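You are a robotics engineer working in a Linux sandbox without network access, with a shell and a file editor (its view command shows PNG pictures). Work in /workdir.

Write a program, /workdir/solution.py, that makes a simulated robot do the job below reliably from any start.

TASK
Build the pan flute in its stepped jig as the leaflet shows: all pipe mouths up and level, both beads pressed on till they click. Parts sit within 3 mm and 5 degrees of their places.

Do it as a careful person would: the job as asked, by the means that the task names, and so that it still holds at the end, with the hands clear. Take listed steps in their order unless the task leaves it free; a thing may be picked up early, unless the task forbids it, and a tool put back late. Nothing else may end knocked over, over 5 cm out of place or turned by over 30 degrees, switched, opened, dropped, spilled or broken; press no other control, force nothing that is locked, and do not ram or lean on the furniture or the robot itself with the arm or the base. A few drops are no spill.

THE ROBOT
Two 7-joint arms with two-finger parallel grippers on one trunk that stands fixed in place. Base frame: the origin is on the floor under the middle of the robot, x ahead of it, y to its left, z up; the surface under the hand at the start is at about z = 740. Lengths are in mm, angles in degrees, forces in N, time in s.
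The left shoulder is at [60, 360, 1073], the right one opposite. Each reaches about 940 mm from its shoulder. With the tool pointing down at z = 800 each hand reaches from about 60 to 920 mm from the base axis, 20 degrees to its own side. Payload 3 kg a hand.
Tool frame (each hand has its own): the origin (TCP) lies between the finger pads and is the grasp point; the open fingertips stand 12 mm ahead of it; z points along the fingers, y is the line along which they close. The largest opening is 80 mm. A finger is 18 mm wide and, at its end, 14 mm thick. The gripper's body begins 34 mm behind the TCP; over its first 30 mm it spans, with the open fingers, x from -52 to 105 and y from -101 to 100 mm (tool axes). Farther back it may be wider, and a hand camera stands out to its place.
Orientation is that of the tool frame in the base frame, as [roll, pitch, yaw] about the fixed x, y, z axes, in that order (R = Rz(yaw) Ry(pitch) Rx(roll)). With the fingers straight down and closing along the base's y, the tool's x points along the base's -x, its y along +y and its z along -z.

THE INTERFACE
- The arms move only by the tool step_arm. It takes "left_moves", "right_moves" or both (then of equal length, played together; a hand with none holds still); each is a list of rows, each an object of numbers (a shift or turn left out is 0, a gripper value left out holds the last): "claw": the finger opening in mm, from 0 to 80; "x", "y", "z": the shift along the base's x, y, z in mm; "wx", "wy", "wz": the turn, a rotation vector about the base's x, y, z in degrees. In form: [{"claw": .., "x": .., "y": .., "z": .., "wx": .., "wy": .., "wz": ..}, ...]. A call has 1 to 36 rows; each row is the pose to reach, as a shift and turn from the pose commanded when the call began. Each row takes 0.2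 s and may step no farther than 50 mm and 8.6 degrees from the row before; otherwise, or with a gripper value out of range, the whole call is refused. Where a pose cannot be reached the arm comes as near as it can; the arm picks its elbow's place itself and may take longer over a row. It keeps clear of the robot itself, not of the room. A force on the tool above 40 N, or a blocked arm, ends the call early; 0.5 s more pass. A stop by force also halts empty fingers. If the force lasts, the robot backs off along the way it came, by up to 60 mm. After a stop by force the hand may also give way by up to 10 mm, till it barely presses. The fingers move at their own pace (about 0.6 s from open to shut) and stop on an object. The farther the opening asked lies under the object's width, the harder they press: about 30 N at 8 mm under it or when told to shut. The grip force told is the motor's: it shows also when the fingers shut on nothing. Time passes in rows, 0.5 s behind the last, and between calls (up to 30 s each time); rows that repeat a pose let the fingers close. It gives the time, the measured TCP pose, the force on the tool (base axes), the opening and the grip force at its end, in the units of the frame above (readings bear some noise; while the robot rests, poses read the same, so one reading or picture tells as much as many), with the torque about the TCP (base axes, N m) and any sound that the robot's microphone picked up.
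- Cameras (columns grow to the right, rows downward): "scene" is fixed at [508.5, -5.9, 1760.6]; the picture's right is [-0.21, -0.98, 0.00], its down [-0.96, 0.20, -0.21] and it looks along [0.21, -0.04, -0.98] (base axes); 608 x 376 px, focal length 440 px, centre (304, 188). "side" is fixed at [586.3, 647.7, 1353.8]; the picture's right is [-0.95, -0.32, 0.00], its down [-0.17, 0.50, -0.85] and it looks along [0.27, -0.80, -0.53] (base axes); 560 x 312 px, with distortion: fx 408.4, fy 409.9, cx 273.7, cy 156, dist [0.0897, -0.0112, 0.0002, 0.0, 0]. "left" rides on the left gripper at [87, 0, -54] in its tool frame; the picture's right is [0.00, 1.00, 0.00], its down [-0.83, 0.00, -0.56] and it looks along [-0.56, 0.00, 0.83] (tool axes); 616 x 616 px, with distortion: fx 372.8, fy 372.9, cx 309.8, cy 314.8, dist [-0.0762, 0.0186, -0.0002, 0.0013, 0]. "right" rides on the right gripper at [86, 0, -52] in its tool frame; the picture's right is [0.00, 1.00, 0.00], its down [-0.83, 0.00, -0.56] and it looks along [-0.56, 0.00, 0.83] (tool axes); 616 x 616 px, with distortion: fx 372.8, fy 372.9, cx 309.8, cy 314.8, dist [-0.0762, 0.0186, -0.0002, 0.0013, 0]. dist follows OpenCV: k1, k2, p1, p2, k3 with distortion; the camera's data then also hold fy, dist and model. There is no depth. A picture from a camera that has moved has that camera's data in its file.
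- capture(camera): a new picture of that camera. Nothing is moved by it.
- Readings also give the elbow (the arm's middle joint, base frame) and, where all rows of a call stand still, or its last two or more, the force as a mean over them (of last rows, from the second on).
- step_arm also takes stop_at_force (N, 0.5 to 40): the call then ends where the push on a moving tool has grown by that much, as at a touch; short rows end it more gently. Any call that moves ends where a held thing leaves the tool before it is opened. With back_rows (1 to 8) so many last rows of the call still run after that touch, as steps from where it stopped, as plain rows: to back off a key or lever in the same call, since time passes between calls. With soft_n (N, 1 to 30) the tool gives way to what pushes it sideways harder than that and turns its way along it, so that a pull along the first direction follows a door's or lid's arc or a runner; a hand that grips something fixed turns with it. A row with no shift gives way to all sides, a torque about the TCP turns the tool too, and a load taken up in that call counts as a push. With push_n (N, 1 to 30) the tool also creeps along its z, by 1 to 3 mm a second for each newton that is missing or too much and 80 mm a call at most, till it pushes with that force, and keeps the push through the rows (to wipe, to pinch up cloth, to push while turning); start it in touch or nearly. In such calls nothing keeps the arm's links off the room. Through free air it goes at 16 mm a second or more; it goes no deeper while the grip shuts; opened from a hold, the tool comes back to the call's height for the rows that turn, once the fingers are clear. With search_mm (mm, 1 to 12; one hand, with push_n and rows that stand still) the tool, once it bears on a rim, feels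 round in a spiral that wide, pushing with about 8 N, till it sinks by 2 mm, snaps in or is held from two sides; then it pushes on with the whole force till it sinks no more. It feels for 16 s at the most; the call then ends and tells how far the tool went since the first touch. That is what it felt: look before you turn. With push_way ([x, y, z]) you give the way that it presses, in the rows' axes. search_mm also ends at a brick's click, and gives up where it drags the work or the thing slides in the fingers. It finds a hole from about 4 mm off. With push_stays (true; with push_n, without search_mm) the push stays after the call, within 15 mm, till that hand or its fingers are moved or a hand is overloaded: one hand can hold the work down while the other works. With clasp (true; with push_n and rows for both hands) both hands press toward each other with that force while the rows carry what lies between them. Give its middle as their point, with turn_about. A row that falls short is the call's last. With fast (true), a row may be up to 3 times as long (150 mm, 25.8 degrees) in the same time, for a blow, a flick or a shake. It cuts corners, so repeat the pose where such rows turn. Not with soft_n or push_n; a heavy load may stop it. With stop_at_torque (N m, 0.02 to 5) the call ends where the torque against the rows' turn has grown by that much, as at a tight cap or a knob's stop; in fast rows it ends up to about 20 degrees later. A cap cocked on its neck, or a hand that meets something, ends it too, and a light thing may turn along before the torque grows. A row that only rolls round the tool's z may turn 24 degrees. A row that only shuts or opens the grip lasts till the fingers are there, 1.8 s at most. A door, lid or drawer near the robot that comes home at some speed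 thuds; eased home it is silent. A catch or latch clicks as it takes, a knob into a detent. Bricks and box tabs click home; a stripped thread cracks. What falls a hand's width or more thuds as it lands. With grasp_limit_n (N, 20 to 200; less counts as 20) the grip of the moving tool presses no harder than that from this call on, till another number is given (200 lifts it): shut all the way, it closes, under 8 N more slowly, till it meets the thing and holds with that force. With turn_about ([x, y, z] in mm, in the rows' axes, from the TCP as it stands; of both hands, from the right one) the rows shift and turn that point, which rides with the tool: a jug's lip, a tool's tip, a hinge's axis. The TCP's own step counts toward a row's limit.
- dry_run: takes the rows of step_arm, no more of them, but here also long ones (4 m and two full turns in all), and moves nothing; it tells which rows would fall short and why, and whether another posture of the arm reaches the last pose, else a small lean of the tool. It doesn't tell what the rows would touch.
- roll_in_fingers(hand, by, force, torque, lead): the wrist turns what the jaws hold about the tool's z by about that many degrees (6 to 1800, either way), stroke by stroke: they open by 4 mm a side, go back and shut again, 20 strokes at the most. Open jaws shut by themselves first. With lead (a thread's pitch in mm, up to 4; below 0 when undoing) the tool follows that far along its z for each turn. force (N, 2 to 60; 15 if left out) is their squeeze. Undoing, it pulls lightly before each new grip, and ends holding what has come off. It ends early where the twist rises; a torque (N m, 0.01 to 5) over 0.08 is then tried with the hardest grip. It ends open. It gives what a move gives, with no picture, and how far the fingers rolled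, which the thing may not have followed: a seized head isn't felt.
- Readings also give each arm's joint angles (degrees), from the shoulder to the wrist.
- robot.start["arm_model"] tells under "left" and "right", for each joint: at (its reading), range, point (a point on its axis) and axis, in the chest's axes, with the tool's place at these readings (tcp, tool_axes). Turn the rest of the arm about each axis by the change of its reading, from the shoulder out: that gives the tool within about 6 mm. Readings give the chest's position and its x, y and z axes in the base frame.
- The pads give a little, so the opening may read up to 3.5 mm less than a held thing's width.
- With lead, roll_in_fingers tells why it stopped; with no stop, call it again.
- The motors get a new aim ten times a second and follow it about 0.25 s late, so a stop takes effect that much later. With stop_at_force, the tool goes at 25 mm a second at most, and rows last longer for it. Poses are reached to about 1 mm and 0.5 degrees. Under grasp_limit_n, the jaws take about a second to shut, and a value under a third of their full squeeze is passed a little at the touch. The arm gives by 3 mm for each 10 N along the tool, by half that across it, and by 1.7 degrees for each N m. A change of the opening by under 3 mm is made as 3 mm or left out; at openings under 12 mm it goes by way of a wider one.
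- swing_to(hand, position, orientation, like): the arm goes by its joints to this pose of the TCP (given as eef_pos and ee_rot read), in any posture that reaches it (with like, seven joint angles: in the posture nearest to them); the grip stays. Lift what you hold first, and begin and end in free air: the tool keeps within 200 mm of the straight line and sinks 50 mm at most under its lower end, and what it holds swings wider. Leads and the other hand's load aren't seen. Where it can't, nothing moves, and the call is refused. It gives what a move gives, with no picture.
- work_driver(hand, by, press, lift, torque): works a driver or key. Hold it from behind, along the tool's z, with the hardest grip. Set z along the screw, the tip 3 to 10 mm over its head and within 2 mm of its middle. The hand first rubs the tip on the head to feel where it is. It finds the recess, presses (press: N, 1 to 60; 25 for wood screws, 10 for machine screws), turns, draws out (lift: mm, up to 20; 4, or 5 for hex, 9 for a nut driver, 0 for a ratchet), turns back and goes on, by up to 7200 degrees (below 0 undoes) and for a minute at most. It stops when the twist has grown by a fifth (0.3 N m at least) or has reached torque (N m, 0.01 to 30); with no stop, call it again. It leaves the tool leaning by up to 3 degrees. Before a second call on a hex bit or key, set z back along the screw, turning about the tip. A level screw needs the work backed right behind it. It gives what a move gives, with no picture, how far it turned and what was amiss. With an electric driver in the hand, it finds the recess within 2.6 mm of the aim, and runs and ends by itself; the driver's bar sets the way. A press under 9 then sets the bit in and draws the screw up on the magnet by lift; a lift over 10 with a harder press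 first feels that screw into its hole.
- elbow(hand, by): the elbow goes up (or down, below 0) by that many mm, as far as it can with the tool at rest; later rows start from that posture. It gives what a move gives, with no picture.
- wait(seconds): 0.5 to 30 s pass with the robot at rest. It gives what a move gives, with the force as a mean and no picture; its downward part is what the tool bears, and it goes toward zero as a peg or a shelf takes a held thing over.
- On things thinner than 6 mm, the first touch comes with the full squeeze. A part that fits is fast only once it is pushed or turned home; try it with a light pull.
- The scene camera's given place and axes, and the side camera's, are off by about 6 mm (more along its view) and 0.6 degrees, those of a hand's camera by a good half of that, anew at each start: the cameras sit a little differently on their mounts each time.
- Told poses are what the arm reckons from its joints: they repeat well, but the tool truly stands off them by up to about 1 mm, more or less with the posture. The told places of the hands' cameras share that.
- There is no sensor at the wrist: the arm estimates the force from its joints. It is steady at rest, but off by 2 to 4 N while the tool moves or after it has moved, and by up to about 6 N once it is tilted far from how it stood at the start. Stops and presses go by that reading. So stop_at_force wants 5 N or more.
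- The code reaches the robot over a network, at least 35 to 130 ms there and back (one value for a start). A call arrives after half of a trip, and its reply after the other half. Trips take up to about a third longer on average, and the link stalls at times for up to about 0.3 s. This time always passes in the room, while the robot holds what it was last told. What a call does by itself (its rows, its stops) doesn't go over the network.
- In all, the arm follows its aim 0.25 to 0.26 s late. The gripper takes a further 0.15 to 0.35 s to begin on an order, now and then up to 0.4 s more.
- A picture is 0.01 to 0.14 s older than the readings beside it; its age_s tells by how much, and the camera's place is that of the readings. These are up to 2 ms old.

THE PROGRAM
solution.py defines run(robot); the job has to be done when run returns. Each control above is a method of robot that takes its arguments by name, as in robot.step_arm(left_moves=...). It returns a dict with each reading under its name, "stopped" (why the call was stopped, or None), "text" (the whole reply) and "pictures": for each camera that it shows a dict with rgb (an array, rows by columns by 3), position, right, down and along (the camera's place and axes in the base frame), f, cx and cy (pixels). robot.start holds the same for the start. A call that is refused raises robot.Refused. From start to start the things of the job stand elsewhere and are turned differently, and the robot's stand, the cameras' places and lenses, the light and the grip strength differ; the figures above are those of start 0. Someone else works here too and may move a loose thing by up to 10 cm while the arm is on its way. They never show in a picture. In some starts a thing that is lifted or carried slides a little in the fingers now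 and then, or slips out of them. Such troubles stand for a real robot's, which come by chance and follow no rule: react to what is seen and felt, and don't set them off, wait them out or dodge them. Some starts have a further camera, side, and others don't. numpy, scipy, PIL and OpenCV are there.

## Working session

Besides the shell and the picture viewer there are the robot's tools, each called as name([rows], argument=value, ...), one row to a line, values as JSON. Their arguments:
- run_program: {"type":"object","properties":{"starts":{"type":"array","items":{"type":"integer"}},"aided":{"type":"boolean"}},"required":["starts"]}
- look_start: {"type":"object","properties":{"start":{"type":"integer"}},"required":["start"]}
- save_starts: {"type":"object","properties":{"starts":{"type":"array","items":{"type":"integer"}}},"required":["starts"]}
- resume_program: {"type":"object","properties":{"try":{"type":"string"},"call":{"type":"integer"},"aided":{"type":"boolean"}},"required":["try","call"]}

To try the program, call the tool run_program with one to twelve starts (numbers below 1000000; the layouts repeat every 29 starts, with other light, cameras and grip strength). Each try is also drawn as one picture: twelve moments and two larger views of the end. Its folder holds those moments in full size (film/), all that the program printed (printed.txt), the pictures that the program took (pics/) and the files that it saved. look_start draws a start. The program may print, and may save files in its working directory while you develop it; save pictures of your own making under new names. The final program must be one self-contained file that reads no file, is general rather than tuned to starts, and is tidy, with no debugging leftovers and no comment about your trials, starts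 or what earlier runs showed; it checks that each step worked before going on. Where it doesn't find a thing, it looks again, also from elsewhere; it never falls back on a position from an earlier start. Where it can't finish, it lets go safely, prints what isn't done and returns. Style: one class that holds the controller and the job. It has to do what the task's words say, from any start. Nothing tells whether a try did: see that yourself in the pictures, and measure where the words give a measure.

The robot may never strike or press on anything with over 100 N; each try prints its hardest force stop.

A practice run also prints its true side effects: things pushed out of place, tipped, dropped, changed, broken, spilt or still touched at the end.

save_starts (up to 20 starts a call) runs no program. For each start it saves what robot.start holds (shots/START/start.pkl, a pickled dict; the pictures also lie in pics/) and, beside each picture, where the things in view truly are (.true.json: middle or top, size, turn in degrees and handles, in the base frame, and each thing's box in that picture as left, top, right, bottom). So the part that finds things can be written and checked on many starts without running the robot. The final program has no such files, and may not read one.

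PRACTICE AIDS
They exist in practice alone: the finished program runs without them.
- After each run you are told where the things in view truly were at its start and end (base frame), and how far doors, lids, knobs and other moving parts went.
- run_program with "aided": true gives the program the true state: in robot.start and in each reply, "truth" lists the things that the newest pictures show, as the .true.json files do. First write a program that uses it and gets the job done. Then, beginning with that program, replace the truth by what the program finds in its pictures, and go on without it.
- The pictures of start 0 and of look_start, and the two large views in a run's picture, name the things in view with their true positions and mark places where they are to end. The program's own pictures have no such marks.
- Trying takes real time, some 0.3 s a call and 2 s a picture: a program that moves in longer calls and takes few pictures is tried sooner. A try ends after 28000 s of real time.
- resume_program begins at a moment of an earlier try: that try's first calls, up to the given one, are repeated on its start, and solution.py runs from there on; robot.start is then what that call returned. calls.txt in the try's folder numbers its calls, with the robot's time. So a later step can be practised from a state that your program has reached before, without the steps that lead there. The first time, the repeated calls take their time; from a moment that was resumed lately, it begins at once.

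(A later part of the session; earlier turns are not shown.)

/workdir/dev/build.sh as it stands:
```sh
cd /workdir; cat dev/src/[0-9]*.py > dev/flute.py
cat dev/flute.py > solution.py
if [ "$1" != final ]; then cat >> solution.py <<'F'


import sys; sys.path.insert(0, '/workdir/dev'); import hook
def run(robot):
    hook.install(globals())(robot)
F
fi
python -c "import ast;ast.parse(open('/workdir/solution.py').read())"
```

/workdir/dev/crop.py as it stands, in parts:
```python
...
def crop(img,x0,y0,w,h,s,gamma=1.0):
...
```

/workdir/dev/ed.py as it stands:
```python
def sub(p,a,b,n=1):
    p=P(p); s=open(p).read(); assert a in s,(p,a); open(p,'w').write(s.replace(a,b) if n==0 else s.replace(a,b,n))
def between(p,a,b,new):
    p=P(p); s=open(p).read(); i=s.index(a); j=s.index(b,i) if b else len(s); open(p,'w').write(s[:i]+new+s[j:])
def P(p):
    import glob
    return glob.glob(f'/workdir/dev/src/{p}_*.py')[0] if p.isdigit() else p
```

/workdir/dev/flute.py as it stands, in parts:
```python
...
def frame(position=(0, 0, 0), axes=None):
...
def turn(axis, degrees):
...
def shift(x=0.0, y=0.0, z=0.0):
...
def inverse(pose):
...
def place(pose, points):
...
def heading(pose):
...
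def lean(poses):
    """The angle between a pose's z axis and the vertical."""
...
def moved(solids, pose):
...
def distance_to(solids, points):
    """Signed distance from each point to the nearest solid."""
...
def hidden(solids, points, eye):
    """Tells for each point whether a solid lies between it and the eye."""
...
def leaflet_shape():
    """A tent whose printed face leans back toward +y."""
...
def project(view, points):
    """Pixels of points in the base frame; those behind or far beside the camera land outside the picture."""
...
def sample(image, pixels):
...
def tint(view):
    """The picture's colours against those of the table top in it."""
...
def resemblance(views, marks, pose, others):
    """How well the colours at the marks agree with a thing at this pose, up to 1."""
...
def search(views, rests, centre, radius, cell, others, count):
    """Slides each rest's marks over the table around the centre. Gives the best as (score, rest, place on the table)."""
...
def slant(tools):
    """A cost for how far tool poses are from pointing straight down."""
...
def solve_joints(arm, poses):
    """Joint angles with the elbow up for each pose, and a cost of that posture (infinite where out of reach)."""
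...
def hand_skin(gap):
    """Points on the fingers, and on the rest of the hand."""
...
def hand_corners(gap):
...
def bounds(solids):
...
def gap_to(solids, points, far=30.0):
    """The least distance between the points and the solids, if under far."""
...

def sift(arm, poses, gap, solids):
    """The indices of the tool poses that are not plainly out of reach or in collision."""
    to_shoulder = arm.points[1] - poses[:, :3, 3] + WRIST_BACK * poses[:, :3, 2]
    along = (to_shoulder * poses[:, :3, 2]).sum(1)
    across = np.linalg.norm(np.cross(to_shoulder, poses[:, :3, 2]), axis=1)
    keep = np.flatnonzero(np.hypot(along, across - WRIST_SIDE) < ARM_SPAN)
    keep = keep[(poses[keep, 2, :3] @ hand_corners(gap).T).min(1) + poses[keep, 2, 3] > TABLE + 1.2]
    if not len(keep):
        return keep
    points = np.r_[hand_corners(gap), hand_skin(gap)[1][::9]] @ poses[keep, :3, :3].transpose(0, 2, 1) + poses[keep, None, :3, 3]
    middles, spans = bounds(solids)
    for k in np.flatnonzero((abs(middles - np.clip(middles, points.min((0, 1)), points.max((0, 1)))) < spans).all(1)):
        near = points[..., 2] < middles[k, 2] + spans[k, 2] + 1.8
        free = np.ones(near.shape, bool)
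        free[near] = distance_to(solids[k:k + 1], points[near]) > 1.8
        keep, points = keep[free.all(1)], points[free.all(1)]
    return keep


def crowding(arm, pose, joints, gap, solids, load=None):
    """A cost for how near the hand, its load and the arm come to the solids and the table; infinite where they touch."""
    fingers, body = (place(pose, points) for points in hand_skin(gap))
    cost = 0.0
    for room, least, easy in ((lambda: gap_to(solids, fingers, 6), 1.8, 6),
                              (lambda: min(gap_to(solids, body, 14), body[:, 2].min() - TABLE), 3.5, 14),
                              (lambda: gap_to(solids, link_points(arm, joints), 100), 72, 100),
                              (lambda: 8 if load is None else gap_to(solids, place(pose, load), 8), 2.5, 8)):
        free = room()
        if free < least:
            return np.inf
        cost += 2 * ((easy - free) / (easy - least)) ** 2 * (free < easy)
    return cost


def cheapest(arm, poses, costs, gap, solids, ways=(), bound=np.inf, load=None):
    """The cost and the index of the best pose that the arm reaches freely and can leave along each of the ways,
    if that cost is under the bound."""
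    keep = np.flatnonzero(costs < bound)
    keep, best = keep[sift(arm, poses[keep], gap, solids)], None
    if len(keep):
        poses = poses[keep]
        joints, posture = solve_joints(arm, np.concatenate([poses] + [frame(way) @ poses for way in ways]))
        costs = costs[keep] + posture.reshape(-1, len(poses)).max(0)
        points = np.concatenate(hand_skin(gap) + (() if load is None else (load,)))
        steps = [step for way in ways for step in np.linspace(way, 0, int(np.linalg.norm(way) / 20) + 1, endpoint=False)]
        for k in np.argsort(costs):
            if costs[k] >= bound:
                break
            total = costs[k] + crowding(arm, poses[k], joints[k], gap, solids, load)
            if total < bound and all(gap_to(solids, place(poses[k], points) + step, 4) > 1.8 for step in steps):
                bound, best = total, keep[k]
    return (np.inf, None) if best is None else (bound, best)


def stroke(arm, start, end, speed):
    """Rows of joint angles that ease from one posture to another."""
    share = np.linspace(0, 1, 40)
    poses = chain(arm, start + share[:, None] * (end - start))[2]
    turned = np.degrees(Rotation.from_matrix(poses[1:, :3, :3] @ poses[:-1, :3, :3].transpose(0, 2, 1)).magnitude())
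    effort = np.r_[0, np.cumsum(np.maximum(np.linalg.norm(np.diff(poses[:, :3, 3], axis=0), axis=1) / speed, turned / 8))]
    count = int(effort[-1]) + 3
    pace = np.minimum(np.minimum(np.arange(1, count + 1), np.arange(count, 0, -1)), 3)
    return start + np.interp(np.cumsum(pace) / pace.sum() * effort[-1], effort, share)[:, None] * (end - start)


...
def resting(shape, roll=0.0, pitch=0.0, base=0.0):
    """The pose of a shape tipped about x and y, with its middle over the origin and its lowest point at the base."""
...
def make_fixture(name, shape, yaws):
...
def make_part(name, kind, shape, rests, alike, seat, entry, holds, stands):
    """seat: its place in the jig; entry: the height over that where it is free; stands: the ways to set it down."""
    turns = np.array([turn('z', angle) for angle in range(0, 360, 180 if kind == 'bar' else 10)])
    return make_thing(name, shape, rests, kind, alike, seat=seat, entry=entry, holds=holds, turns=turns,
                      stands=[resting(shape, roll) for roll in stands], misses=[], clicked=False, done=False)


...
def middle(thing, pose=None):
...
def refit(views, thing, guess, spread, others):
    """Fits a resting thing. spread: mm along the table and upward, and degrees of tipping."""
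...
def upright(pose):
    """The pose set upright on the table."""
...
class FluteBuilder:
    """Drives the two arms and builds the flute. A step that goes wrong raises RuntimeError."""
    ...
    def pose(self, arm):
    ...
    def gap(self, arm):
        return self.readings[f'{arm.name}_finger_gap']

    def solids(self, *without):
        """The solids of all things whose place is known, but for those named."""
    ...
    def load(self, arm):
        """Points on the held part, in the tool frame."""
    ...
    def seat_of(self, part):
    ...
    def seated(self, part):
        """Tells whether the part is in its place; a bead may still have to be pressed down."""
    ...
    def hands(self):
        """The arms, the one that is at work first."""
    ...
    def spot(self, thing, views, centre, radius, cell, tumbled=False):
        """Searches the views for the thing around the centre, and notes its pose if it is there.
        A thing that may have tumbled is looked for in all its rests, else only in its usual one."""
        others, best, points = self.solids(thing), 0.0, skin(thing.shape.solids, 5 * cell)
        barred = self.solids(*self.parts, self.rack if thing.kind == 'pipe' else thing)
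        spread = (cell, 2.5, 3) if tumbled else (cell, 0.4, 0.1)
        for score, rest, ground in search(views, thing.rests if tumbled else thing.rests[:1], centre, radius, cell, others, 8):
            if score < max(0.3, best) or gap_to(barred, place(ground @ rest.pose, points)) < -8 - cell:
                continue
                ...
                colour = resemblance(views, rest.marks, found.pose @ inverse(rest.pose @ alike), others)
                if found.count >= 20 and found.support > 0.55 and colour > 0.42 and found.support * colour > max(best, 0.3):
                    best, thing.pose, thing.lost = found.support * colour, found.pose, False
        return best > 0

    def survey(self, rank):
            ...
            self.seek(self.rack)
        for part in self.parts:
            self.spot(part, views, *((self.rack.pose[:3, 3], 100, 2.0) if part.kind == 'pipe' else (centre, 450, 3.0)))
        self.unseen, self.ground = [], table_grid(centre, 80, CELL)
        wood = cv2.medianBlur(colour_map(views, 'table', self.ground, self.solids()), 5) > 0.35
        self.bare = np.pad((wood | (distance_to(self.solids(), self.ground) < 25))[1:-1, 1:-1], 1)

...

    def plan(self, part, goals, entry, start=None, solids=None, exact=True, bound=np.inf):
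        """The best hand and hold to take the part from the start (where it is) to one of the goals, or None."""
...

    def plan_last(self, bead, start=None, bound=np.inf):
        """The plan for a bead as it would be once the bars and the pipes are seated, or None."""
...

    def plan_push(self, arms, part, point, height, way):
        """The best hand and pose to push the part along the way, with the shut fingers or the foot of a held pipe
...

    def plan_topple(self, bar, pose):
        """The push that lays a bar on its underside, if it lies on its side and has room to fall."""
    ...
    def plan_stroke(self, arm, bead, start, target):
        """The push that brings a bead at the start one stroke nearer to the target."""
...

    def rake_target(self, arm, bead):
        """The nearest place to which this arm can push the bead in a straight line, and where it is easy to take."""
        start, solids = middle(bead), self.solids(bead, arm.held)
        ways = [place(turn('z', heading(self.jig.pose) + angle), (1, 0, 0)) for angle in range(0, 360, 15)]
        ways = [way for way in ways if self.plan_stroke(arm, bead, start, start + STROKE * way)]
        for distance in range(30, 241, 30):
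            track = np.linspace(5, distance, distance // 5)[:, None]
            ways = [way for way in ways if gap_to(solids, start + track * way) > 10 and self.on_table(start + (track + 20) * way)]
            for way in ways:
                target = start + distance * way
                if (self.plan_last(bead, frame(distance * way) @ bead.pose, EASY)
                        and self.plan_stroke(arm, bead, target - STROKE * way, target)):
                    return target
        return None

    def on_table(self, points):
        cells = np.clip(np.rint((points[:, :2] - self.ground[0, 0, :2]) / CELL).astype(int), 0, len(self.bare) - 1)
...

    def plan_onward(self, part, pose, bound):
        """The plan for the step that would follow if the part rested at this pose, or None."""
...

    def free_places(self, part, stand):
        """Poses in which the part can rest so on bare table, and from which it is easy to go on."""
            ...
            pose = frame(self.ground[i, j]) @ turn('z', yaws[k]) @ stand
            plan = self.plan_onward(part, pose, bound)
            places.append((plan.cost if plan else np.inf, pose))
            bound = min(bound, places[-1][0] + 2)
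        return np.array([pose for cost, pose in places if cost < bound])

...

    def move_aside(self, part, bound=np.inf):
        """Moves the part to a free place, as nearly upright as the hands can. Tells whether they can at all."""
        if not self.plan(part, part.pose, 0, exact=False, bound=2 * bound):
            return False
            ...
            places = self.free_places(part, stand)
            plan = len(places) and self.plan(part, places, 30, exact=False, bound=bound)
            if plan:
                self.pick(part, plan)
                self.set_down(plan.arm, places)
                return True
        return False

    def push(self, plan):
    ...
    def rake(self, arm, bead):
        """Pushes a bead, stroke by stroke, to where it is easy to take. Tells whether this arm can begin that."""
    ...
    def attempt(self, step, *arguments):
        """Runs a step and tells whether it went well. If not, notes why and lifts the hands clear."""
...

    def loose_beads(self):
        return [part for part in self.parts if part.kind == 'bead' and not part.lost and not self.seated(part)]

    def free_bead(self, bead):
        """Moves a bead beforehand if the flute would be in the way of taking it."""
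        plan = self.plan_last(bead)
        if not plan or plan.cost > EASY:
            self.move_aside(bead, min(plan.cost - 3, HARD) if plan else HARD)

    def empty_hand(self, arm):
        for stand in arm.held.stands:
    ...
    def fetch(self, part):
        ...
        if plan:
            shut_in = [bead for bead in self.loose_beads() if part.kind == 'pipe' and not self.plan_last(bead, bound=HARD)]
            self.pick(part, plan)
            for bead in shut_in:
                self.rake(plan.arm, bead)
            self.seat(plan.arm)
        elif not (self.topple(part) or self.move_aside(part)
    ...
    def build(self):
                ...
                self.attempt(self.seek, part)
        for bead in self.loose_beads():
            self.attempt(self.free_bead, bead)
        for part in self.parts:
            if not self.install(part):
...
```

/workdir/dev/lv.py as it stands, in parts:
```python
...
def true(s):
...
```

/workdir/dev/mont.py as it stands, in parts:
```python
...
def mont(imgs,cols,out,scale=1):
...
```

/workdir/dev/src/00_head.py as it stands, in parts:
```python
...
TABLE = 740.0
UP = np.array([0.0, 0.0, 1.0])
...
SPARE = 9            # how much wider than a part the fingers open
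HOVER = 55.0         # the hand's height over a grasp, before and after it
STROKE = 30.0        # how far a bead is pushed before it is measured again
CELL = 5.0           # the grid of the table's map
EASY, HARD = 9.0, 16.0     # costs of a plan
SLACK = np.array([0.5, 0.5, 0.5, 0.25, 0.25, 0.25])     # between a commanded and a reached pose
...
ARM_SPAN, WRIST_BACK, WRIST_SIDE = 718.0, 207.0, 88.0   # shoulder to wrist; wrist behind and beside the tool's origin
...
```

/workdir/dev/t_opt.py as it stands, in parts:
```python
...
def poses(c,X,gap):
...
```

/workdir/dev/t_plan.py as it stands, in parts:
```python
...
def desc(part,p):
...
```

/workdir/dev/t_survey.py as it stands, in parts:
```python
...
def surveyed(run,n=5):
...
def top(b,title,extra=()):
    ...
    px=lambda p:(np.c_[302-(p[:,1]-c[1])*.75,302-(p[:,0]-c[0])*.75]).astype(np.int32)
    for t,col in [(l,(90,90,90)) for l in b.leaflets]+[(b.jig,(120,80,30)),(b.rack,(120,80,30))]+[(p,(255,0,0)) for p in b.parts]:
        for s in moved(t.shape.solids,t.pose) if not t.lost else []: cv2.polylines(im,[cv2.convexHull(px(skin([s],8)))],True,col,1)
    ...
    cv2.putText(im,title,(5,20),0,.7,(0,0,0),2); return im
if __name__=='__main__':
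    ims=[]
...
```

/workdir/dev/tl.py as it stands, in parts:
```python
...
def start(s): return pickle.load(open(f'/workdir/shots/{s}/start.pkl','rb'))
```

View /workdir/v/m.png

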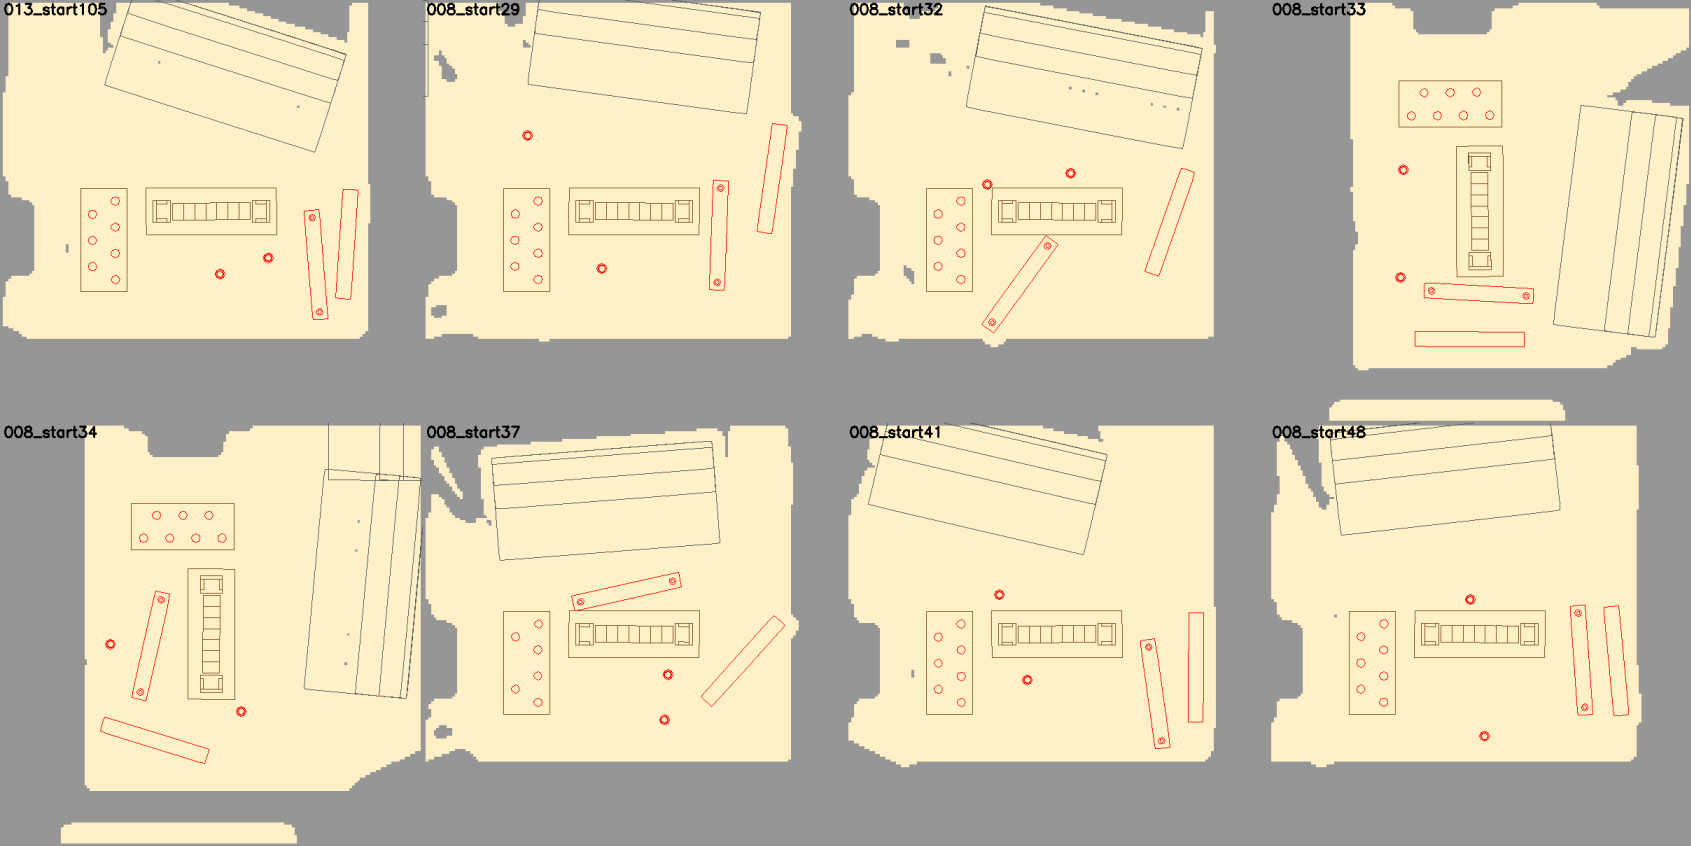

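```bash
cd /workdir; cat > /tmp/t1.py <<'E'
import sys;sys.path.insert(0,'/workdir/dev')
from t_survey import *; from crop import crop
ims=[]
for run,names in (('008_start37',['purple pipe']),('008_start40',['yellow pipe','purple pipe']),('013_start104',['second bead'])):
    s,b,V=surveyed(run); T,leaf=true(s); off=b.jig.pose@inverse(T['jig'])
    for n in names:
        t=[p for p in b.parts if p.name==n][0]; tp=off@T[n]
        if 'bead' in n and np.linalg.norm(tp[:3,3]-b.parts[9].pose[:3,3])<5: tp=off@T['first bead']
        oth=b.solids(t)
        print(run,n,tp[:3,3].round(),[(round(sc,2),g[:2,3].round().tolist()) for sc,r,g in search(V,t.rests[:1],tp[:3,3],100,2.0,oth,3)])
        f=refit(V,t,tp,(2,.4,.1),oth); print('  ',f.support,f.count,resemblance(V,t.shape.marks,f.pose,oth),[round(resemblance([v],t.shape.marks,f.pose,oth),2) for v in V])
        for v in V:
            P=place(tp,t.shape.marks[0][2]); px=project(v,P); print('    ',sample(tint(v),px[None])[0].mean(0).round(2),hidden(oth,P,v.pose[:3,3]).mean(),end='')
            ims.append(crop(v.rgb.astype(np.uint8),int(px[0,0]),int(px[0,1]),100,100,3,.65))
        print()
mont(ims,5,'/workdir/v/m.png')
E
cat dev/crop.py; python /tmp/t1.py
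```

```text
import cv2,numpy as np
def crop(img,x0,y0,w,h,s,gamma=1.0):
    a=img[y0:y0+h,x0:x0+w]
    a=(255*(a/255.)**gamma).astype(np.uint8)
    a=cv2.resize(a,None,fx=s,fy=s,interpolation=cv2.INTER_CUBIC)
    for x in range((x0+19)//20*20,x0+w,20):
        X=int((x-x0+.5)*s); cv2.line(a,(X,0),(X,6),(0,255,255),1); cv2.putText(a,str(x),(X-10,18),0,.35,(0,255,255),1)
    for y in range((y0+19)//20*20,y0+h,20):
        Y=int((y-y0+.5)*s); cv2.line(a,(0,Y),(6,Y),(0,255,255),1); cv2.putText(a,str(y),(8,Y+4),0,.35,(0,255,255),1)
    return a
008_start37 purple pipe [710. 142. 745.] [(0.67, [710.0, 140.0]), (0.35, [710.0, 124.0]), (0.33, [696.0, 132.0])]
   0.5474564434961338 415 0.6793359 [np.float32(0.72), np.float32(0.69), np.float32(0.74), np.float32(0.72), np.float32(0.52)]
     [-1.43  0.23  0.62] 0.0     [-1.78  0.24  0.73] 0.0     [-1.53  0.2   0.48] 0.0     [-1.56  0.23  0.81] 0.0     [-0.2  -0.01  0.02] 0.0
008_start40 yellow pipe [811. 192. 745.] [(0.69, [809.0, 190.0]), (0.39, [817.0, 204.0]), (0.35, [797.0, 178.0])]
   0.581486842725236 323 0.6824598 [np.float32(0.57), np.float32(0.66), 0.25, np.float32(0.65), np.float32(0.74)]
     [-0.3   0.04 -0.4 ] 0.0     [-0.35  0.06 -0.41] 0.0     [ 0.37 -0.24  0.32] 0.0     [-0.24  0.03 -0.38] 0.0     [-0.22  0.02 -0.38] 0.0
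008_start40 purple pipe [761. 192. 745.] [(0.6, [761.0, 190.0]), (0.38, [727.0, 150.0]), (0.31, [745.0, 150.0])]
   0.540475012818259 331 0.58784914 [np.float32(0.57), np.float32(0.61), 0.25, np.float32(0.36), np.float32(0.62)]
     [-0.94  0.13  0.33] 0.25     [-1.8   0.32  0.68] 0.0     [-1.4 -0.1  0.2] 0.0     [-0.33 -0.13  0.17] 1.0     [-0.98  0.2   0.43] 0.0
013_start104 second bead [809. 128. 738.] [(0.81, [809.0, 130.0]), (0.16, [801.0, 30.0]), (0.12, [709.0, 30.0])]
   0.5303292089766027 116 0.78353405 [np.float32(0.9), np.float32(0.55), 0.0, np.float32(0.23), np.float32(0.85)]
     [-0.44  0.04  0.28] 0.7142857142857143     [-0.46  0.12  0.21] 0.5714285714285714     [-0.73 -0.23  0.32] 0.2857142857142857     [-0.39 -0.03 -0.22] 1.0     [0.25 0.06 0.41] 0.0
```

View /workdir/v/m.png

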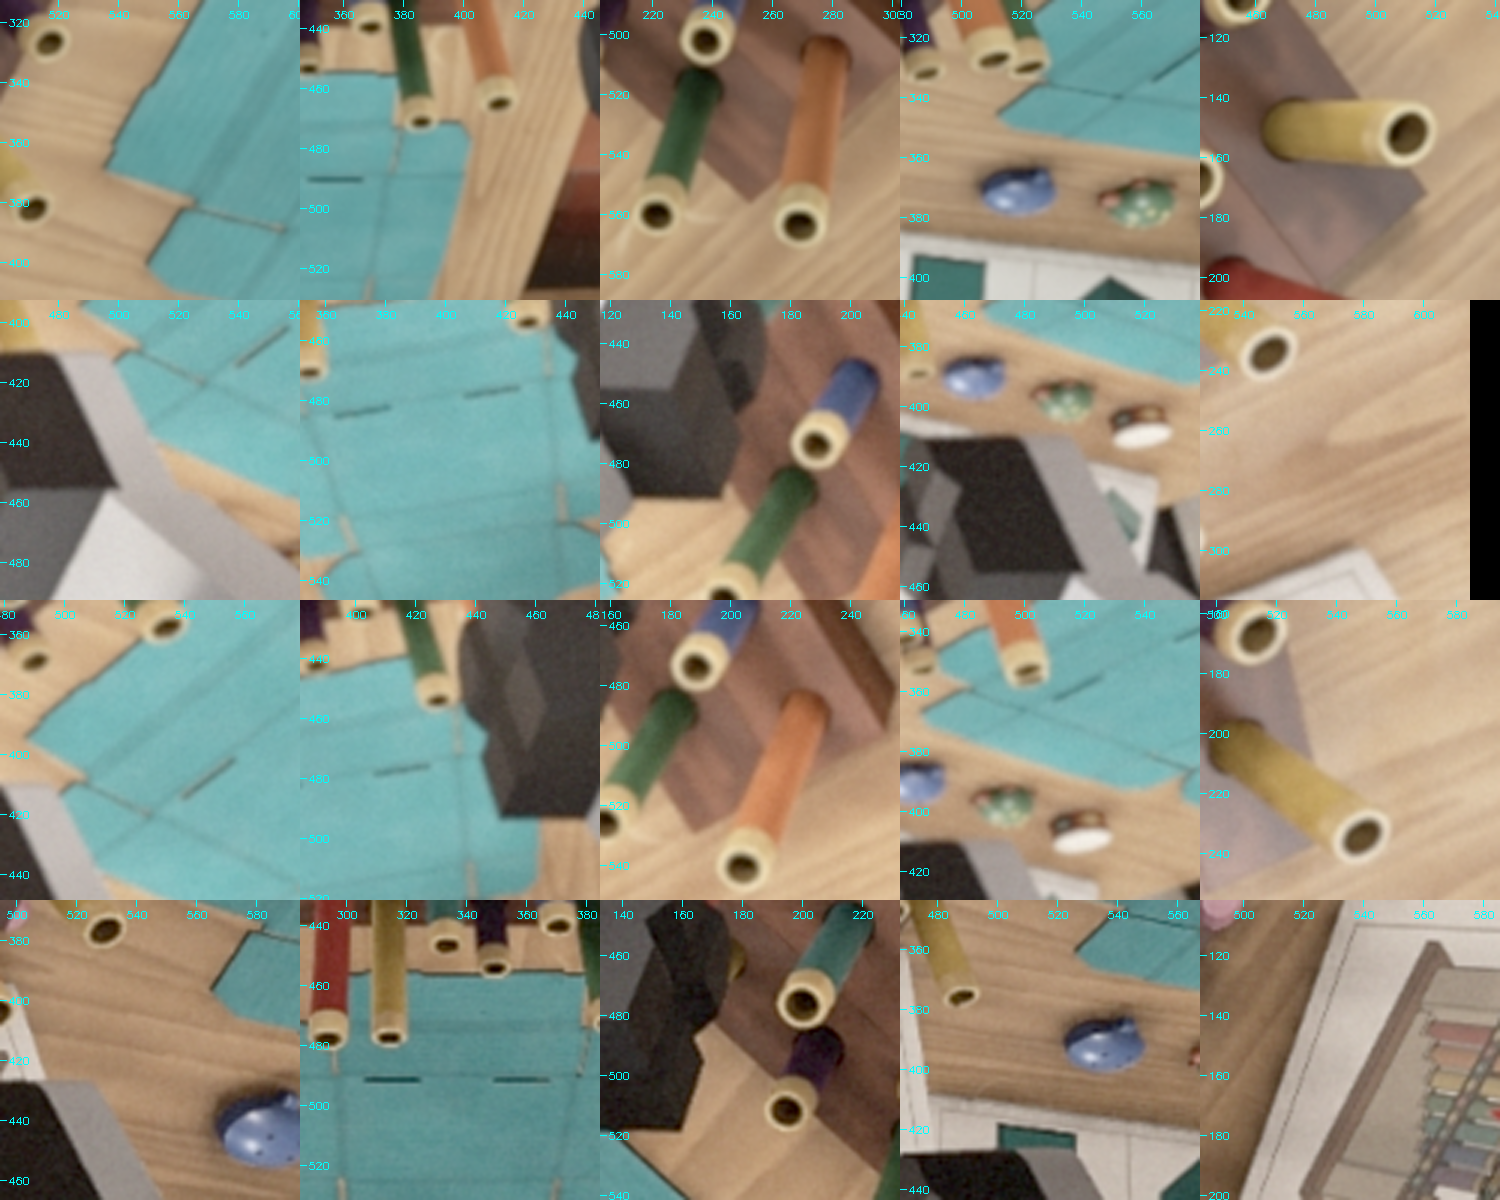

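```bash
cd /workdir; python - <<'E'
import sys;sys.path.insert(0,'dev')
from ed import *
sub('70',"found.count >= 20 and found.support > 0.55 and colour","found.count >= 20 and found.support > 0.45 and colour")
E
sh dev/build.sh; cat > dev/t_dry.py <<'E'
"""Runs the job's decisions with the handling stubbed out, on saved surveys."""
from t_survey import *
def dry(s,ims,change=None):
    b=FluteBuilder(types.SimpleNamespace(start=start(s),Refused=KeyError)); S=pickle.load(open(f'/workdir/dev/surveys/{s}.pkl','rb')); T,_=true(s)
    for t,p in zip([b.jig,b.rack]+b.parts,S['poses']): t.pose=T[t.name] if p is None else p; t.lost=False
    for p in S['leaflets']:
        l=make_fixture('leaflet',leaflet_shape(),[0]); l.pose=p; l.lost=False; b.leaflets.append(l)
    b.bare,b.ground,b.unseen=S['bare'],S['ground'],[]
    for a in b.arms: a.calibrated=a.parked=True
    if change: change(b)
    o=[]; t0=[time.time()]
    def say(x):
        dt=time.time()-t0[0]; t0[0]=time.time(); o.append(x+(f'({dt:.0f}s)' if dt>3 else ''))
    def J(p): return str(place(inverse(b.jig.pose),p[:3,3] if p.ndim==2 else p)[:2].round().astype(int).tolist()).replace(' ','')
    def pick(part,plan):
        a=plan.arm; say(part.name[:3]+':'+desc(part,plan)); a.held,a.grip,a.width=part,inverse(plan.hold.pose),plan.hold.width
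        b.readings[a.name+'_finger_gap']=a.width
        for x in b.arms: x.parked=x is not a
    def seat(a): a.held.pose=b.seat_of(a.held); a.held.clicked=True; a.held=None
    def set_down(a,places):
        part=a.held; tools=(np.reshape(places,(-1,1,4,4))@part.turns@inverse(a.grip)).reshape(-1,4,4)
        _,k=cheapest(a,shift(z=3)@tools,slant(tools),a.width+SPARE,b.solids(part),[30*UP]); goal=tools[k]@a.grip
        ims.append(top(b,f'{s} {part.name}',moved(part.shape.solids,goal))); say(f'->{J(goal)}lean{lean(goal):.0f}/{len(places)}')
        if part.kind=='bead' and lean(goal)>50: goal=shift(*middle(part,goal)[:2],TABLE)@turn('z',np.degrees(np.arctan2(goal[1,2],goal[0,2]))+90)@resting(part.shape,90)
        part.pose=goal; a.held=None
    def push(plan):
        say(f'push{plan.cost:.0f}{plan.arm.name[0]}{J(plan.tool)}')
        for p in b.parts:
            if p.lost and p.kind=='bar': p.pose=shift(*(middle(p)+.55*plan.way)[:2],TABLE)@turn('z',heading(p.pose))
    rt=b.rake_target
    def rake_target(a,bead):
        t=rt(a,bead); say(f'rake{J(bead.pose)}>{t is not None and J(t)}'); return t
    def seek(p): p.lost=False
    b.pick,b.seat,b.set_down,b.push,b.rake_target,b.seek=pick,seat,set_down,push,rake_target,seek
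    b.survey=lambda r:None; b.look=lambda a:None; b.inspect=lambda a,v:None; b.confirm=lambda *a:True; b.rise=lambda *a:None
    t1=time.time(); b.build(); print(s,*o,'OK' if all(p.done for p in b.parts) else f'FAILED {b.trouble}',round(time.time()-t1),flush=True)
if __name__=='__main__':
    ims=[]
    for s in sys.argv[2:]: dry(int(s),ims)
    if ims: mont(ims,4,sys.argv[1],.7)
E
export OMP_NUM_THREADS=1 OPENBLAS_NUM_THREADS=1; (timeout 560 python dev/t_dry.py v/m.png 4 5 8 22 25 27 0 > /tmp/a.txt 2>&1 &  timeout 560 python dev/t_dry.py v/n.png 3 19 12 14 > /tmp/b.txt 2>&1; wait); cat /tmp/a.txt /tmp/b.txt
```

```text
4 peg:6l-8w7(11s) ->[24,-145]lean0/6 peg:1l-0 red:0l-0 ora:1l-0 yel:1l+8 gre:1l+0 tea:1l-0 blu:1l+8 pur:2r-0(3s) upp:8r+16 fir:3l+0 sec:3r-0 OK 36
5 peg:4r+0w7(9s) ->[-185,120]lean0/8 peg:2r-0 red:0r+0(6s) ora:1r+0(6s) yel:1r-0(6s) gre:1r+8(6s) tea:1r+0(6s) blu:1r+0(6s) pur:1r+0(6s) upp:5l+16 fir:8r-24(3s) sec:4r+16(3s) OK 60
8 peg:9r-16w7(4s) ->[-45,-155]lean0/8 peg:0r+0 red:2l+8 ora:2r+0 yel:3r-32 gre:1r+8 tea:2r+16 blu:1r-0 pur:2r+16 upp:1r-0 fir:4r+16 sec:1r+0 OK 16
22 fir:2l-0(18s) ->[-31,-190]lean0/12 peg:0l+0 red:1l+8 rake[-300,-1]>[-270,51](4s) push2l[-285,-40] push2l[-270,-14] ora:1l-0 yel:2l+16 gre:1l+0 tea:1l-0 blu:1l-0 pur:1l+8 upp:5r+8 fir:2l-0 sec:9r-16 OK 31
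25 peg:3l+8(34s) red:0l-0 ora:1l-0 yel:1l+8 gre:1l+0 tea:1l+0 blu:1l+8 pur:2r-0 upp:7l+16 fir:1l+0 sec:12r-24r-5 OK 46
27 sec:6r-8(13s) ->[260,-125]lean0/12 peg:0r-0 red:1r+8 ora:1r-0 yel:1r+8 gre:1r+0 tea:1r-0 blu:1r-0 pur:1r-0 upp:1r-0 fir:1r-0 sec:1r+0 OK 20
0 peg:2r+0 red:2l+8 rake[-203,144]>[-261,129](8s) push2l[-187,119] push2l[-224,115] ora:2r-0 yel:3r-32 gre:1r+8 tea:2r+16 blu:1r-0 pur:2r+16 upp:1r+0 fir:2r-0 sec:10l+32 OK 23
3 peg:1r-0 red:2l+0 rake[26,73]>[-184,73](7s) push4l[17,38] push4l[5,44] push2l[-17,41] push3l[-47,41] push4l[-115,60] push2l[-107,58] push2l[-133,57] rake[-133,51]>False(5s) ora:1l+8 rake[-133,51]>False(4s) yel:2l+8 rake[-133,51]>False(4s) gre:2l+16 rake[-133,51]>False(4s) tea:3l+16 rake[-133,51]>False(4s) blu:2r+16 rake[-133,51]>False pur:4r+24 rake[-133,51]>False upp:3r-0 fir:6l+8 rake[-133,51]>False rake[-133,51]>False rake[-133,51]>False rake[-133,51]>False rake[-133,51]>False rake[-133,51]>False rake[-133,51]>False rake[-133,51]>False rake[-133,51]>False rake[-133,51]>False rake[-133,51]>False rake[-133,51]>False FAILED no hand can take the second bead from where it lies 45
19 peg:1r+0 red:2l+8 rake[-19,66]>[-199,66](3s) push3l[-9,37] push4l[-32,34] push4l[-61,52] push2l[-115,57] push1l[-127,58] push1l[-157,58] ora:2r-0 yel:3r-32 gre:1r+8 tea:2r+16 blu:1r-0 pur:2r+16 upp:1r-0 fir:7l+8 sec:2r+0 OK 13
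12 peg:5r+16 red:3l+16 rake[-109,75]>False(9s) ora:5r+24(5s) rake[-109,75]>False yel:6l+24(5s) rake[-109,75]>False gre:5r+24(4s) rake[-109,75]>False tea:8r+32(8s) rake[-109,75]>False blu:3r+24 rake[-109,75]>False pur:8r-40(7s) rake[-109,75]>False upp:5r-24 fir:4l+8 rake[-109,75]>False rake[-109,75]>False rake[-109,75]>False rake[-109,75]>False rake[-109,75]>False rake[-109,75]>False rake[-109,75]>False rake[-109,75]>False rake[-109,75]>False rake[-109,75]>False rake[-109,75]>False rake[-109,75]>False FAILED no hand can take the second bead from where it lies 50
14 peg:4l+8(6s) red:0l-0(6s) ora:1l-0(6s) yel:1l+8(6s) gre:1l+0(6s) tea:1l+0(6s) blu:1l+8(6s) pur:2r-0(6s) upp:2l-0 fir:7r-16 sec:5r+24(4s) OK 52
```

```bash
cd /workdir; python - <<'E'
import sys;sys.path.insert(0,'dev')
from ed import *
between('50','def sift','def crowding','''def stretch(arm, poses):
    """A lower limit to the cost of the posture for each tool pose, by how far the wrist is from the shoulder."""
    to_shoulder = arm.points[1] - poses[:, :3, 3] + WRIST_BACK * poses[:, :3, 2]
    along = (to_shoulder * poses[:, :3, 2]).sum(1)
    across = np.linalg.norm(np.cross(to_shoulder, poses[:, :3, 2]), axis=1)
    spare = ARM_SPAN - np.hypot(along, across - WRIST_SIDE)
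    return np.where(spare > 0, 5 * np.maximum(1 - spare / 28, 0) ** 3, np.inf)


def sift(poses, gap, solids):
    """The indices of the tool poses in which the hand is not plainly in collision."""
    keep = np.flatnonzero((poses[:, 2, :3] @ hand_corners(gap).T).min(1) + poses[:, 2, 3] > TABLE + 1.2)
    if not len(keep):
        return keep
    points = np.r_[hand_corners(gap), hand_skin(gap)[1][::9]] @ poses[keep, :3, :3].transpose(0, 2, 1) + poses[keep, None, :3, 3]
    middles, spans = bounds(solids)
    for k in np.flatnonzero((abs(middles - np.clip(middles, points.min((0, 1)), points.max((0, 1)))) < spans).all(1)):
        near = points[..., 2] < middles[k, 2] + spans[k, 2] + 1.8
        free = np.ones(near.shape, bool)
        free[near] = distance_to(solids[k:k + 1], points[near]) > 1.8
        keep, points = keep[free.all(1)], points[free.all(1)]
    return keep


''')
between('50',"    keep = np.flatnonzero(costs < bound)","def stroke",'''    least, best = costs + stretch(arm, poses), None
    order = np.argsort(least)[:(least < bound).sum()]
    points = np.concatenate(hand_skin(gap) + (() if load is None else (load,)))
    steps = [step for way in ways for step in np.linspace(way, 0, int(np.linalg.norm(way) / 20) + 1, endpoint=False)]
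    for first in range(0, len(order), 100):
        batch = order[first:first + 100]
        batch = batch[least[batch] < bound - 0.5 * (best is not None)]
        batch = batch[sift(poses[batch], gap, solids)]
        if len(batch):
            joints, posture = solve_joints(arm, np.concatenate([frame(way) @ poses[batch] for way in [0 * UP, *ways]]))
            totals = costs[batch] + posture.reshape(-1, len(batch)).max(0)
            for k in np.argsort(totals):
                if totals[k] >= bound:
                    break
                total = totals[k] + crowding(arm, poses[batch[k]], joints[k], gap, solids, load)
                if total < bound and all(gap_to(solids, place(poses[batch[k]], points) + step, 4) > 1.8 for step in steps):
                    bound, best = total, batch[k]
    return (np.inf, None) if best is None else (bound, best)


''')
between('70','    def plan(self','    def plan_push','''    def plan(self, part, goals, entry, start=None, exact=True, bound=np.inf):
        """A good hand and hold to take the part from the start (where it is) to one of the goals, or None."""
        start, goals = part.pose if start is None else start, np.reshape(goals, (-1, 1, 4, 4))
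        solids, best, enough = self.solids(part), SimpleNamespace(cost=bound, arm=None), bound
        holds = [hold for hold in part.holds if hold.exact or not exact]
        tools = part.turns @ np.array([hold.pose for hold in holds])[:, None]
        least = slant(start @ tools).min(1) + slant(goals[0] @ tools).min(1) + [hold.cost for hold in holds]
        for k in np.argsort(least):
            hold, gap = holds[k], holds[k].width + SPARE
            if least[k] >= enough:
                break
            if gap_to(part.shape.solids, place(hold.pose, hand_skin(gap)[1])) < 4:
                continue
            picks, puts = (start @ tools[k, :, None] @ hold.rolls).reshape(-1, 4, 4), (goals @ tools[k]).reshape(-1, 4, 4)
            costs = hold.cost + slant(picks) + np.resize(hold.roll_costs, len(picks))
            for miss in part.misses:
                costs += 5 * (abs((picks - miss)[:, :3] * (40, 40, 40, 1)).max((1, 2)) < 15)
            for arm in self.hands():
                cost, pick = cheapest(arm, picks, costs + arm.parked + (not arm.calibrated), gap, solids, [HOVER * UP],
                                      best.cost - (slant(puts) + stretch(arm, puts)).min())
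                if pick is not None:
                    cost, put = cheapest(arm, puts, cost + slant(puts), gap, solids, [entry * UP], best.cost)
                    if put is not None:
                        enough = (cost + least[k]) / 2
                        best = SimpleNamespace(cost=cost, arm=arm, hold=hold, roll=hold.rolls[pick % len(hold.rolls)],
                                               approach=inverse(start) @ picks[pick])
        return best if best.arm else None

    def effort(self, bead, pose, built=True, bound=HARD):
        """The cost of taking a bead at this pose with a plain hold: as things are, or once bars and pipes are seated."""
        solids = self.solids(bead) if not built else self.solids(*self.parts) + [
            s for part in self.parts if part.kind != 'bead' for s in moved(part.shape.solids, self.seat_of(part))]
        holds = [hold for hold in bead.holds if hold.cost < 2]
        picks = (pose @ bead.turns @ np.array([hold.pose for hold in holds])[:, None]).reshape(-1, 4, 4)
        costs = np.repeat([hold.cost for hold in holds], len(bead.turns)) + slant(picks)
        return min(cheapest(arm, picks, costs, holds[0].width + SPARE, solids, [HOVER * UP], bound)[0] for arm in self.arms)

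''')
sub('70',"best.cost - (slant(puts) + stretch(arm, puts)).min())","best.cost - min((slant(puts) + stretch(arm, puts)).min(), 99))")
between('70','    def rake_target','    def on_table','''    def rake_target(self, arm, bead):
        """A place, near and easy to take it from, to which this arm can push the bead in a straight line; or None."""
        start, solids, best, bound = middle(bead), self.solids(bead, arm.held), None, HARD + 6
        ways = [place(turn('z', heading(self.jig.pose) + angle), (1, 0, 0)) for angle in range(0, 360, 10)]
        ways = [way for way in ways if self.plan_stroke(arm, bead, start, start + STROKE * way)]
        for distance in range(30, 241, 30):
            track, toll = np.linspace(5, distance, distance // 5)[:, None], distance / 40
            ways = [way for way in ways if gap_to(solids, start + track * way) > 10 and self.on_table(start + (track + 20) * way)]
            for way in ways:
                target = start + distance * way
                cost = toll + self.effort(bead, frame(distance * way) @ bead.pose, bound=min(bound - toll, HARD))
                if cost < bound and self.plan_stroke(arm, bead, target - STROKE * way, target):
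                    best, bound = target, cost
        return best

''')
between('70','    def plan_onward','    def free_places','''    def onward_cost(self, part, pose, bound):
        """The cost of the step that would follow if the part rested at this pose."""
        if lean(pose) < 30 and part.kind == 'bead':
            return self.effort(part, pose, bound=bound)
        if lean(pose) > 30 and part.kind == 'bar':
            plan = self.plan_topple(part, pose)
        else:
            goals = [self.seat_of(part)] + [upright(frame(middle(part, pose)))] * int(lean(pose) > 30)
            plan = self.plan(part, goals, part.entry, pose, bound=bound)
        return plan.cost if plan else np.inf

''')
sub('70',"""            plan = self.plan_onward(part, pose, bound)
            places.append((plan.cost if plan else np.inf, pose))
""","""            places.append((self.onward_cost(part, pose, bound), pose))
""")
sub('70',"def move_aside(self, part, bound=np.inf):","def move_aside(self, part):")
sub('70',"exact=False, bound=2 * bound):","exact=False):")
sub('70',"30, exact=False, bound=bound)","30, exact=False)")
between('70','    def loose_beads','    def empty_hand','''    def free_bead(self, bead):
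        """Moves a bead beforehand if the flute would be in the way of taking it, or notes that it is shut in."""
        late = self.effort(bead, bead.pose)
        if not (late > EASY and self.effort(bead, bead.pose, built=False) < late - 2 and self.move_aside(bead)):
            bead.shut_in = late > HARD

''')
sub('70',"""            shut_in = [bead for bead in self.loose_beads() if part.kind == 'pipe' and not self.plan_last(bead, bound=HARD)]
            self.pick(part, plan)
            for bead in shut_in:
                self.rake(plan.arm, bead)
""","""            self.pick(part, plan)
            for bead in self.parts:
                if part.kind == 'pipe' and bead.shut_in and not bead.lost and self.rake(plan.arm, bead):
                    bead.shut_in = self.effort(bead, bead.pose) > HARD
""")
sub('70',"""        for bead in self.loose_beads():
            self.attempt(self.free_bead, bead)
""","""        for part in self.parts:
            if part.kind == 'bead' and not part.lost:
                self.attempt(self.free_bead, part)
""")
sub('60',"misses=[], clicked=False","misses=[], shut_in=False, clicked=False")
sub('00',"EASY, HARD = 9.0, 16.0     # costs of a plan","EASY, HARD = 5.0, 9.0     # costs of a grasp")
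sub('dev/t_dry.py',"say(f'rake{J(bead.pose)}>{t is not None and J(t)}')","say(f'rake{J(bead.pose)}>{t is not None and (J(t),round(b.effort(bead,shift(*t[:2],TABLE)),1))}')")
E
sh dev/build.sh; export OMP_NUM_THREADS=1 OPENBLAS_NUM_THREADS=1; (timeout 560 python dev/t_dry.py v/m.png 4 5 8 22 25 27 0 > /tmp/a.txt 2>&1 &  timeout 560 python dev/t_dry.py v/n.png 3 19 12 14 > /tmp/b.txt 2>&1; wait); cat /tmp/a.txt /tmp/b.txt | sed 's/np.float64//g' | cut -c1-520
```

```text
4 peg:6l-8w7(10s) ->[24,-145]lean0/6 peg:1l-0 red:0l-0 ora:1l-0 yel:1l+8 gre:1l+0 tea:1l-0 blu:1l+8 pur:2r-0 upp:8r+16 fir:3l+0 sec:3r-0 OK 15
5 peg:4r+0w7(6s) ->[-185,120]lean0/8 peg:2r-0 red:0r+0 ora:1r+0 yel:1r-0 gre:1r+8 tea:1r+0 blu:1r+0 pur:1r+0 upp:5l+16 fir:8r-24(3s) sec:4r+16(3s) OK 14
8 peg:9r-16w7 ->[-45,-155]lean0/8 peg:0r+0 red:2l+8 ora:2r+0 yel:3r-32 gre:1r+8 tea:2r+16 blu:1r-0 pur:2r+16 upp:1r-0 fir:4r+16 sec:1r+0 OK 4
22 fir:2l-0(10s) ->[29,-200]lean0/13 peg:0l+0 red:1l+8 rake[-300,-1]>('[-264,-208]', (0.3))(4s) push3l[-276,7] push2l[-268,-14] push2l[-262,-44] push1l[-275,-73] push1l[-272,-106] push1l[-267,-136] push0l[-273,-154] ora:1l-0 yel:2l+16 gre:1l+0 tea:1l-0 blu:1l-0 pur:1l+8 upp:5r+8 fir:2l-0 sec:3l+8 OK 18
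25 peg:3l+8 red:0l-0 rake[103,65]>('[131,75]', (3.9))(30s) push4l[63,52] ora:1l-0 yel:1l+8 gre:1l+0 tea:1l+0 blu:1l+8 pur:2r-0 upp:7l+16 fir:1l+0 sec:7r-16 OK 36
27 sec:6r-8 ->[250,-185]lean0/16 peg:0r-0 red:1r+8 ora:1r-0 yel:1r+8 gre:1r+0 tea:1r-0 blu:1r-0 pur:1r-0 upp:1r-0 fir:1r-0 sec:1r+0 OK 4
0 peg:2r+0 red:2l+8 rake[-203,144]>('[-295,67]', (0.4))(5s) push3l[-207,119] push2l[-223,113] push1l[-233,106] push1l[-260,88] ora:2r-0 yel:3r-32 gre:1r+8 tea:2r+16 blu:1r-0 pur:2r+16 upp:1r+0 fir:2r-0 sec:8l+32 OK 8
3 peg:1r-0 red:2l+0 rake[26,73]>('[-214,73]', (2.0))(4s) push4l[17,38] push4l[5,44] push2l[-17,41] push3l[-47,41] push4l[-115,60] push2l[-107,58] push2l[-133,57] push1l[-158,56] rake[-133,51]>False(6s) ora:1l+8 rake[-133,51]>False(4s) yel:2l+8 rake[-133,51]>False(4s) gre:2l+16 rake[-133,51]>False(4s) tea:3l+16 rake[-133,51]>False(3s) blu:2r+16 rake[-133,51]>False pur:4r+24 rake[-133,51]>False upp:3r-0 fir:5l+8 rake[-133,51]>False rake[-133,51]>False rake[-133,51]>False rake[-133,51]>False rake[-133,51]>False rake[-
19 peg:1r+0 red:2l+8 rake[-19,66]>('[-229,66]', (2.1)) push3l[-9,37] push4l[-32,34] push4l[-61,52] push2l[-115,57] push1l[-127,58] push1l[-157,58] push1l[-185,54] ora:2r-0 yel:3r-32 gre:1r+8 tea:2r+16 blu:1r-0 pur:2r+16 upp:1r-0 fir:5l+8 sec:2r+0 OK 6
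12 peg:5r+16 red:3l+16 rake[-109,75]>('[-319,75]', (1.8)) push8l[-131,63] push3l[-118,59] push2l[-156,64] push1l[-174,59] push1l[-212,61] push1l[-242,61] push1l[-264,75] ora:5l+24 yel:5l+24 gre:5r+24 tea:8r+32(4s) blu:3r+24 pur:8r-40 upp:5r-24 fir:4l+8 sec:3l+24 ->[60,-140]lean0/20 sec:3r-0 OK 20
14 peg:4l+8 red:0l-0 ora:1l-0 yel:1l+8 gre:1l+0 tea:1l+0 blu:1l+8 pur:2r-0 upp:2l-0 fir:7r-16 sec:5r+24(4s) OK 8
```

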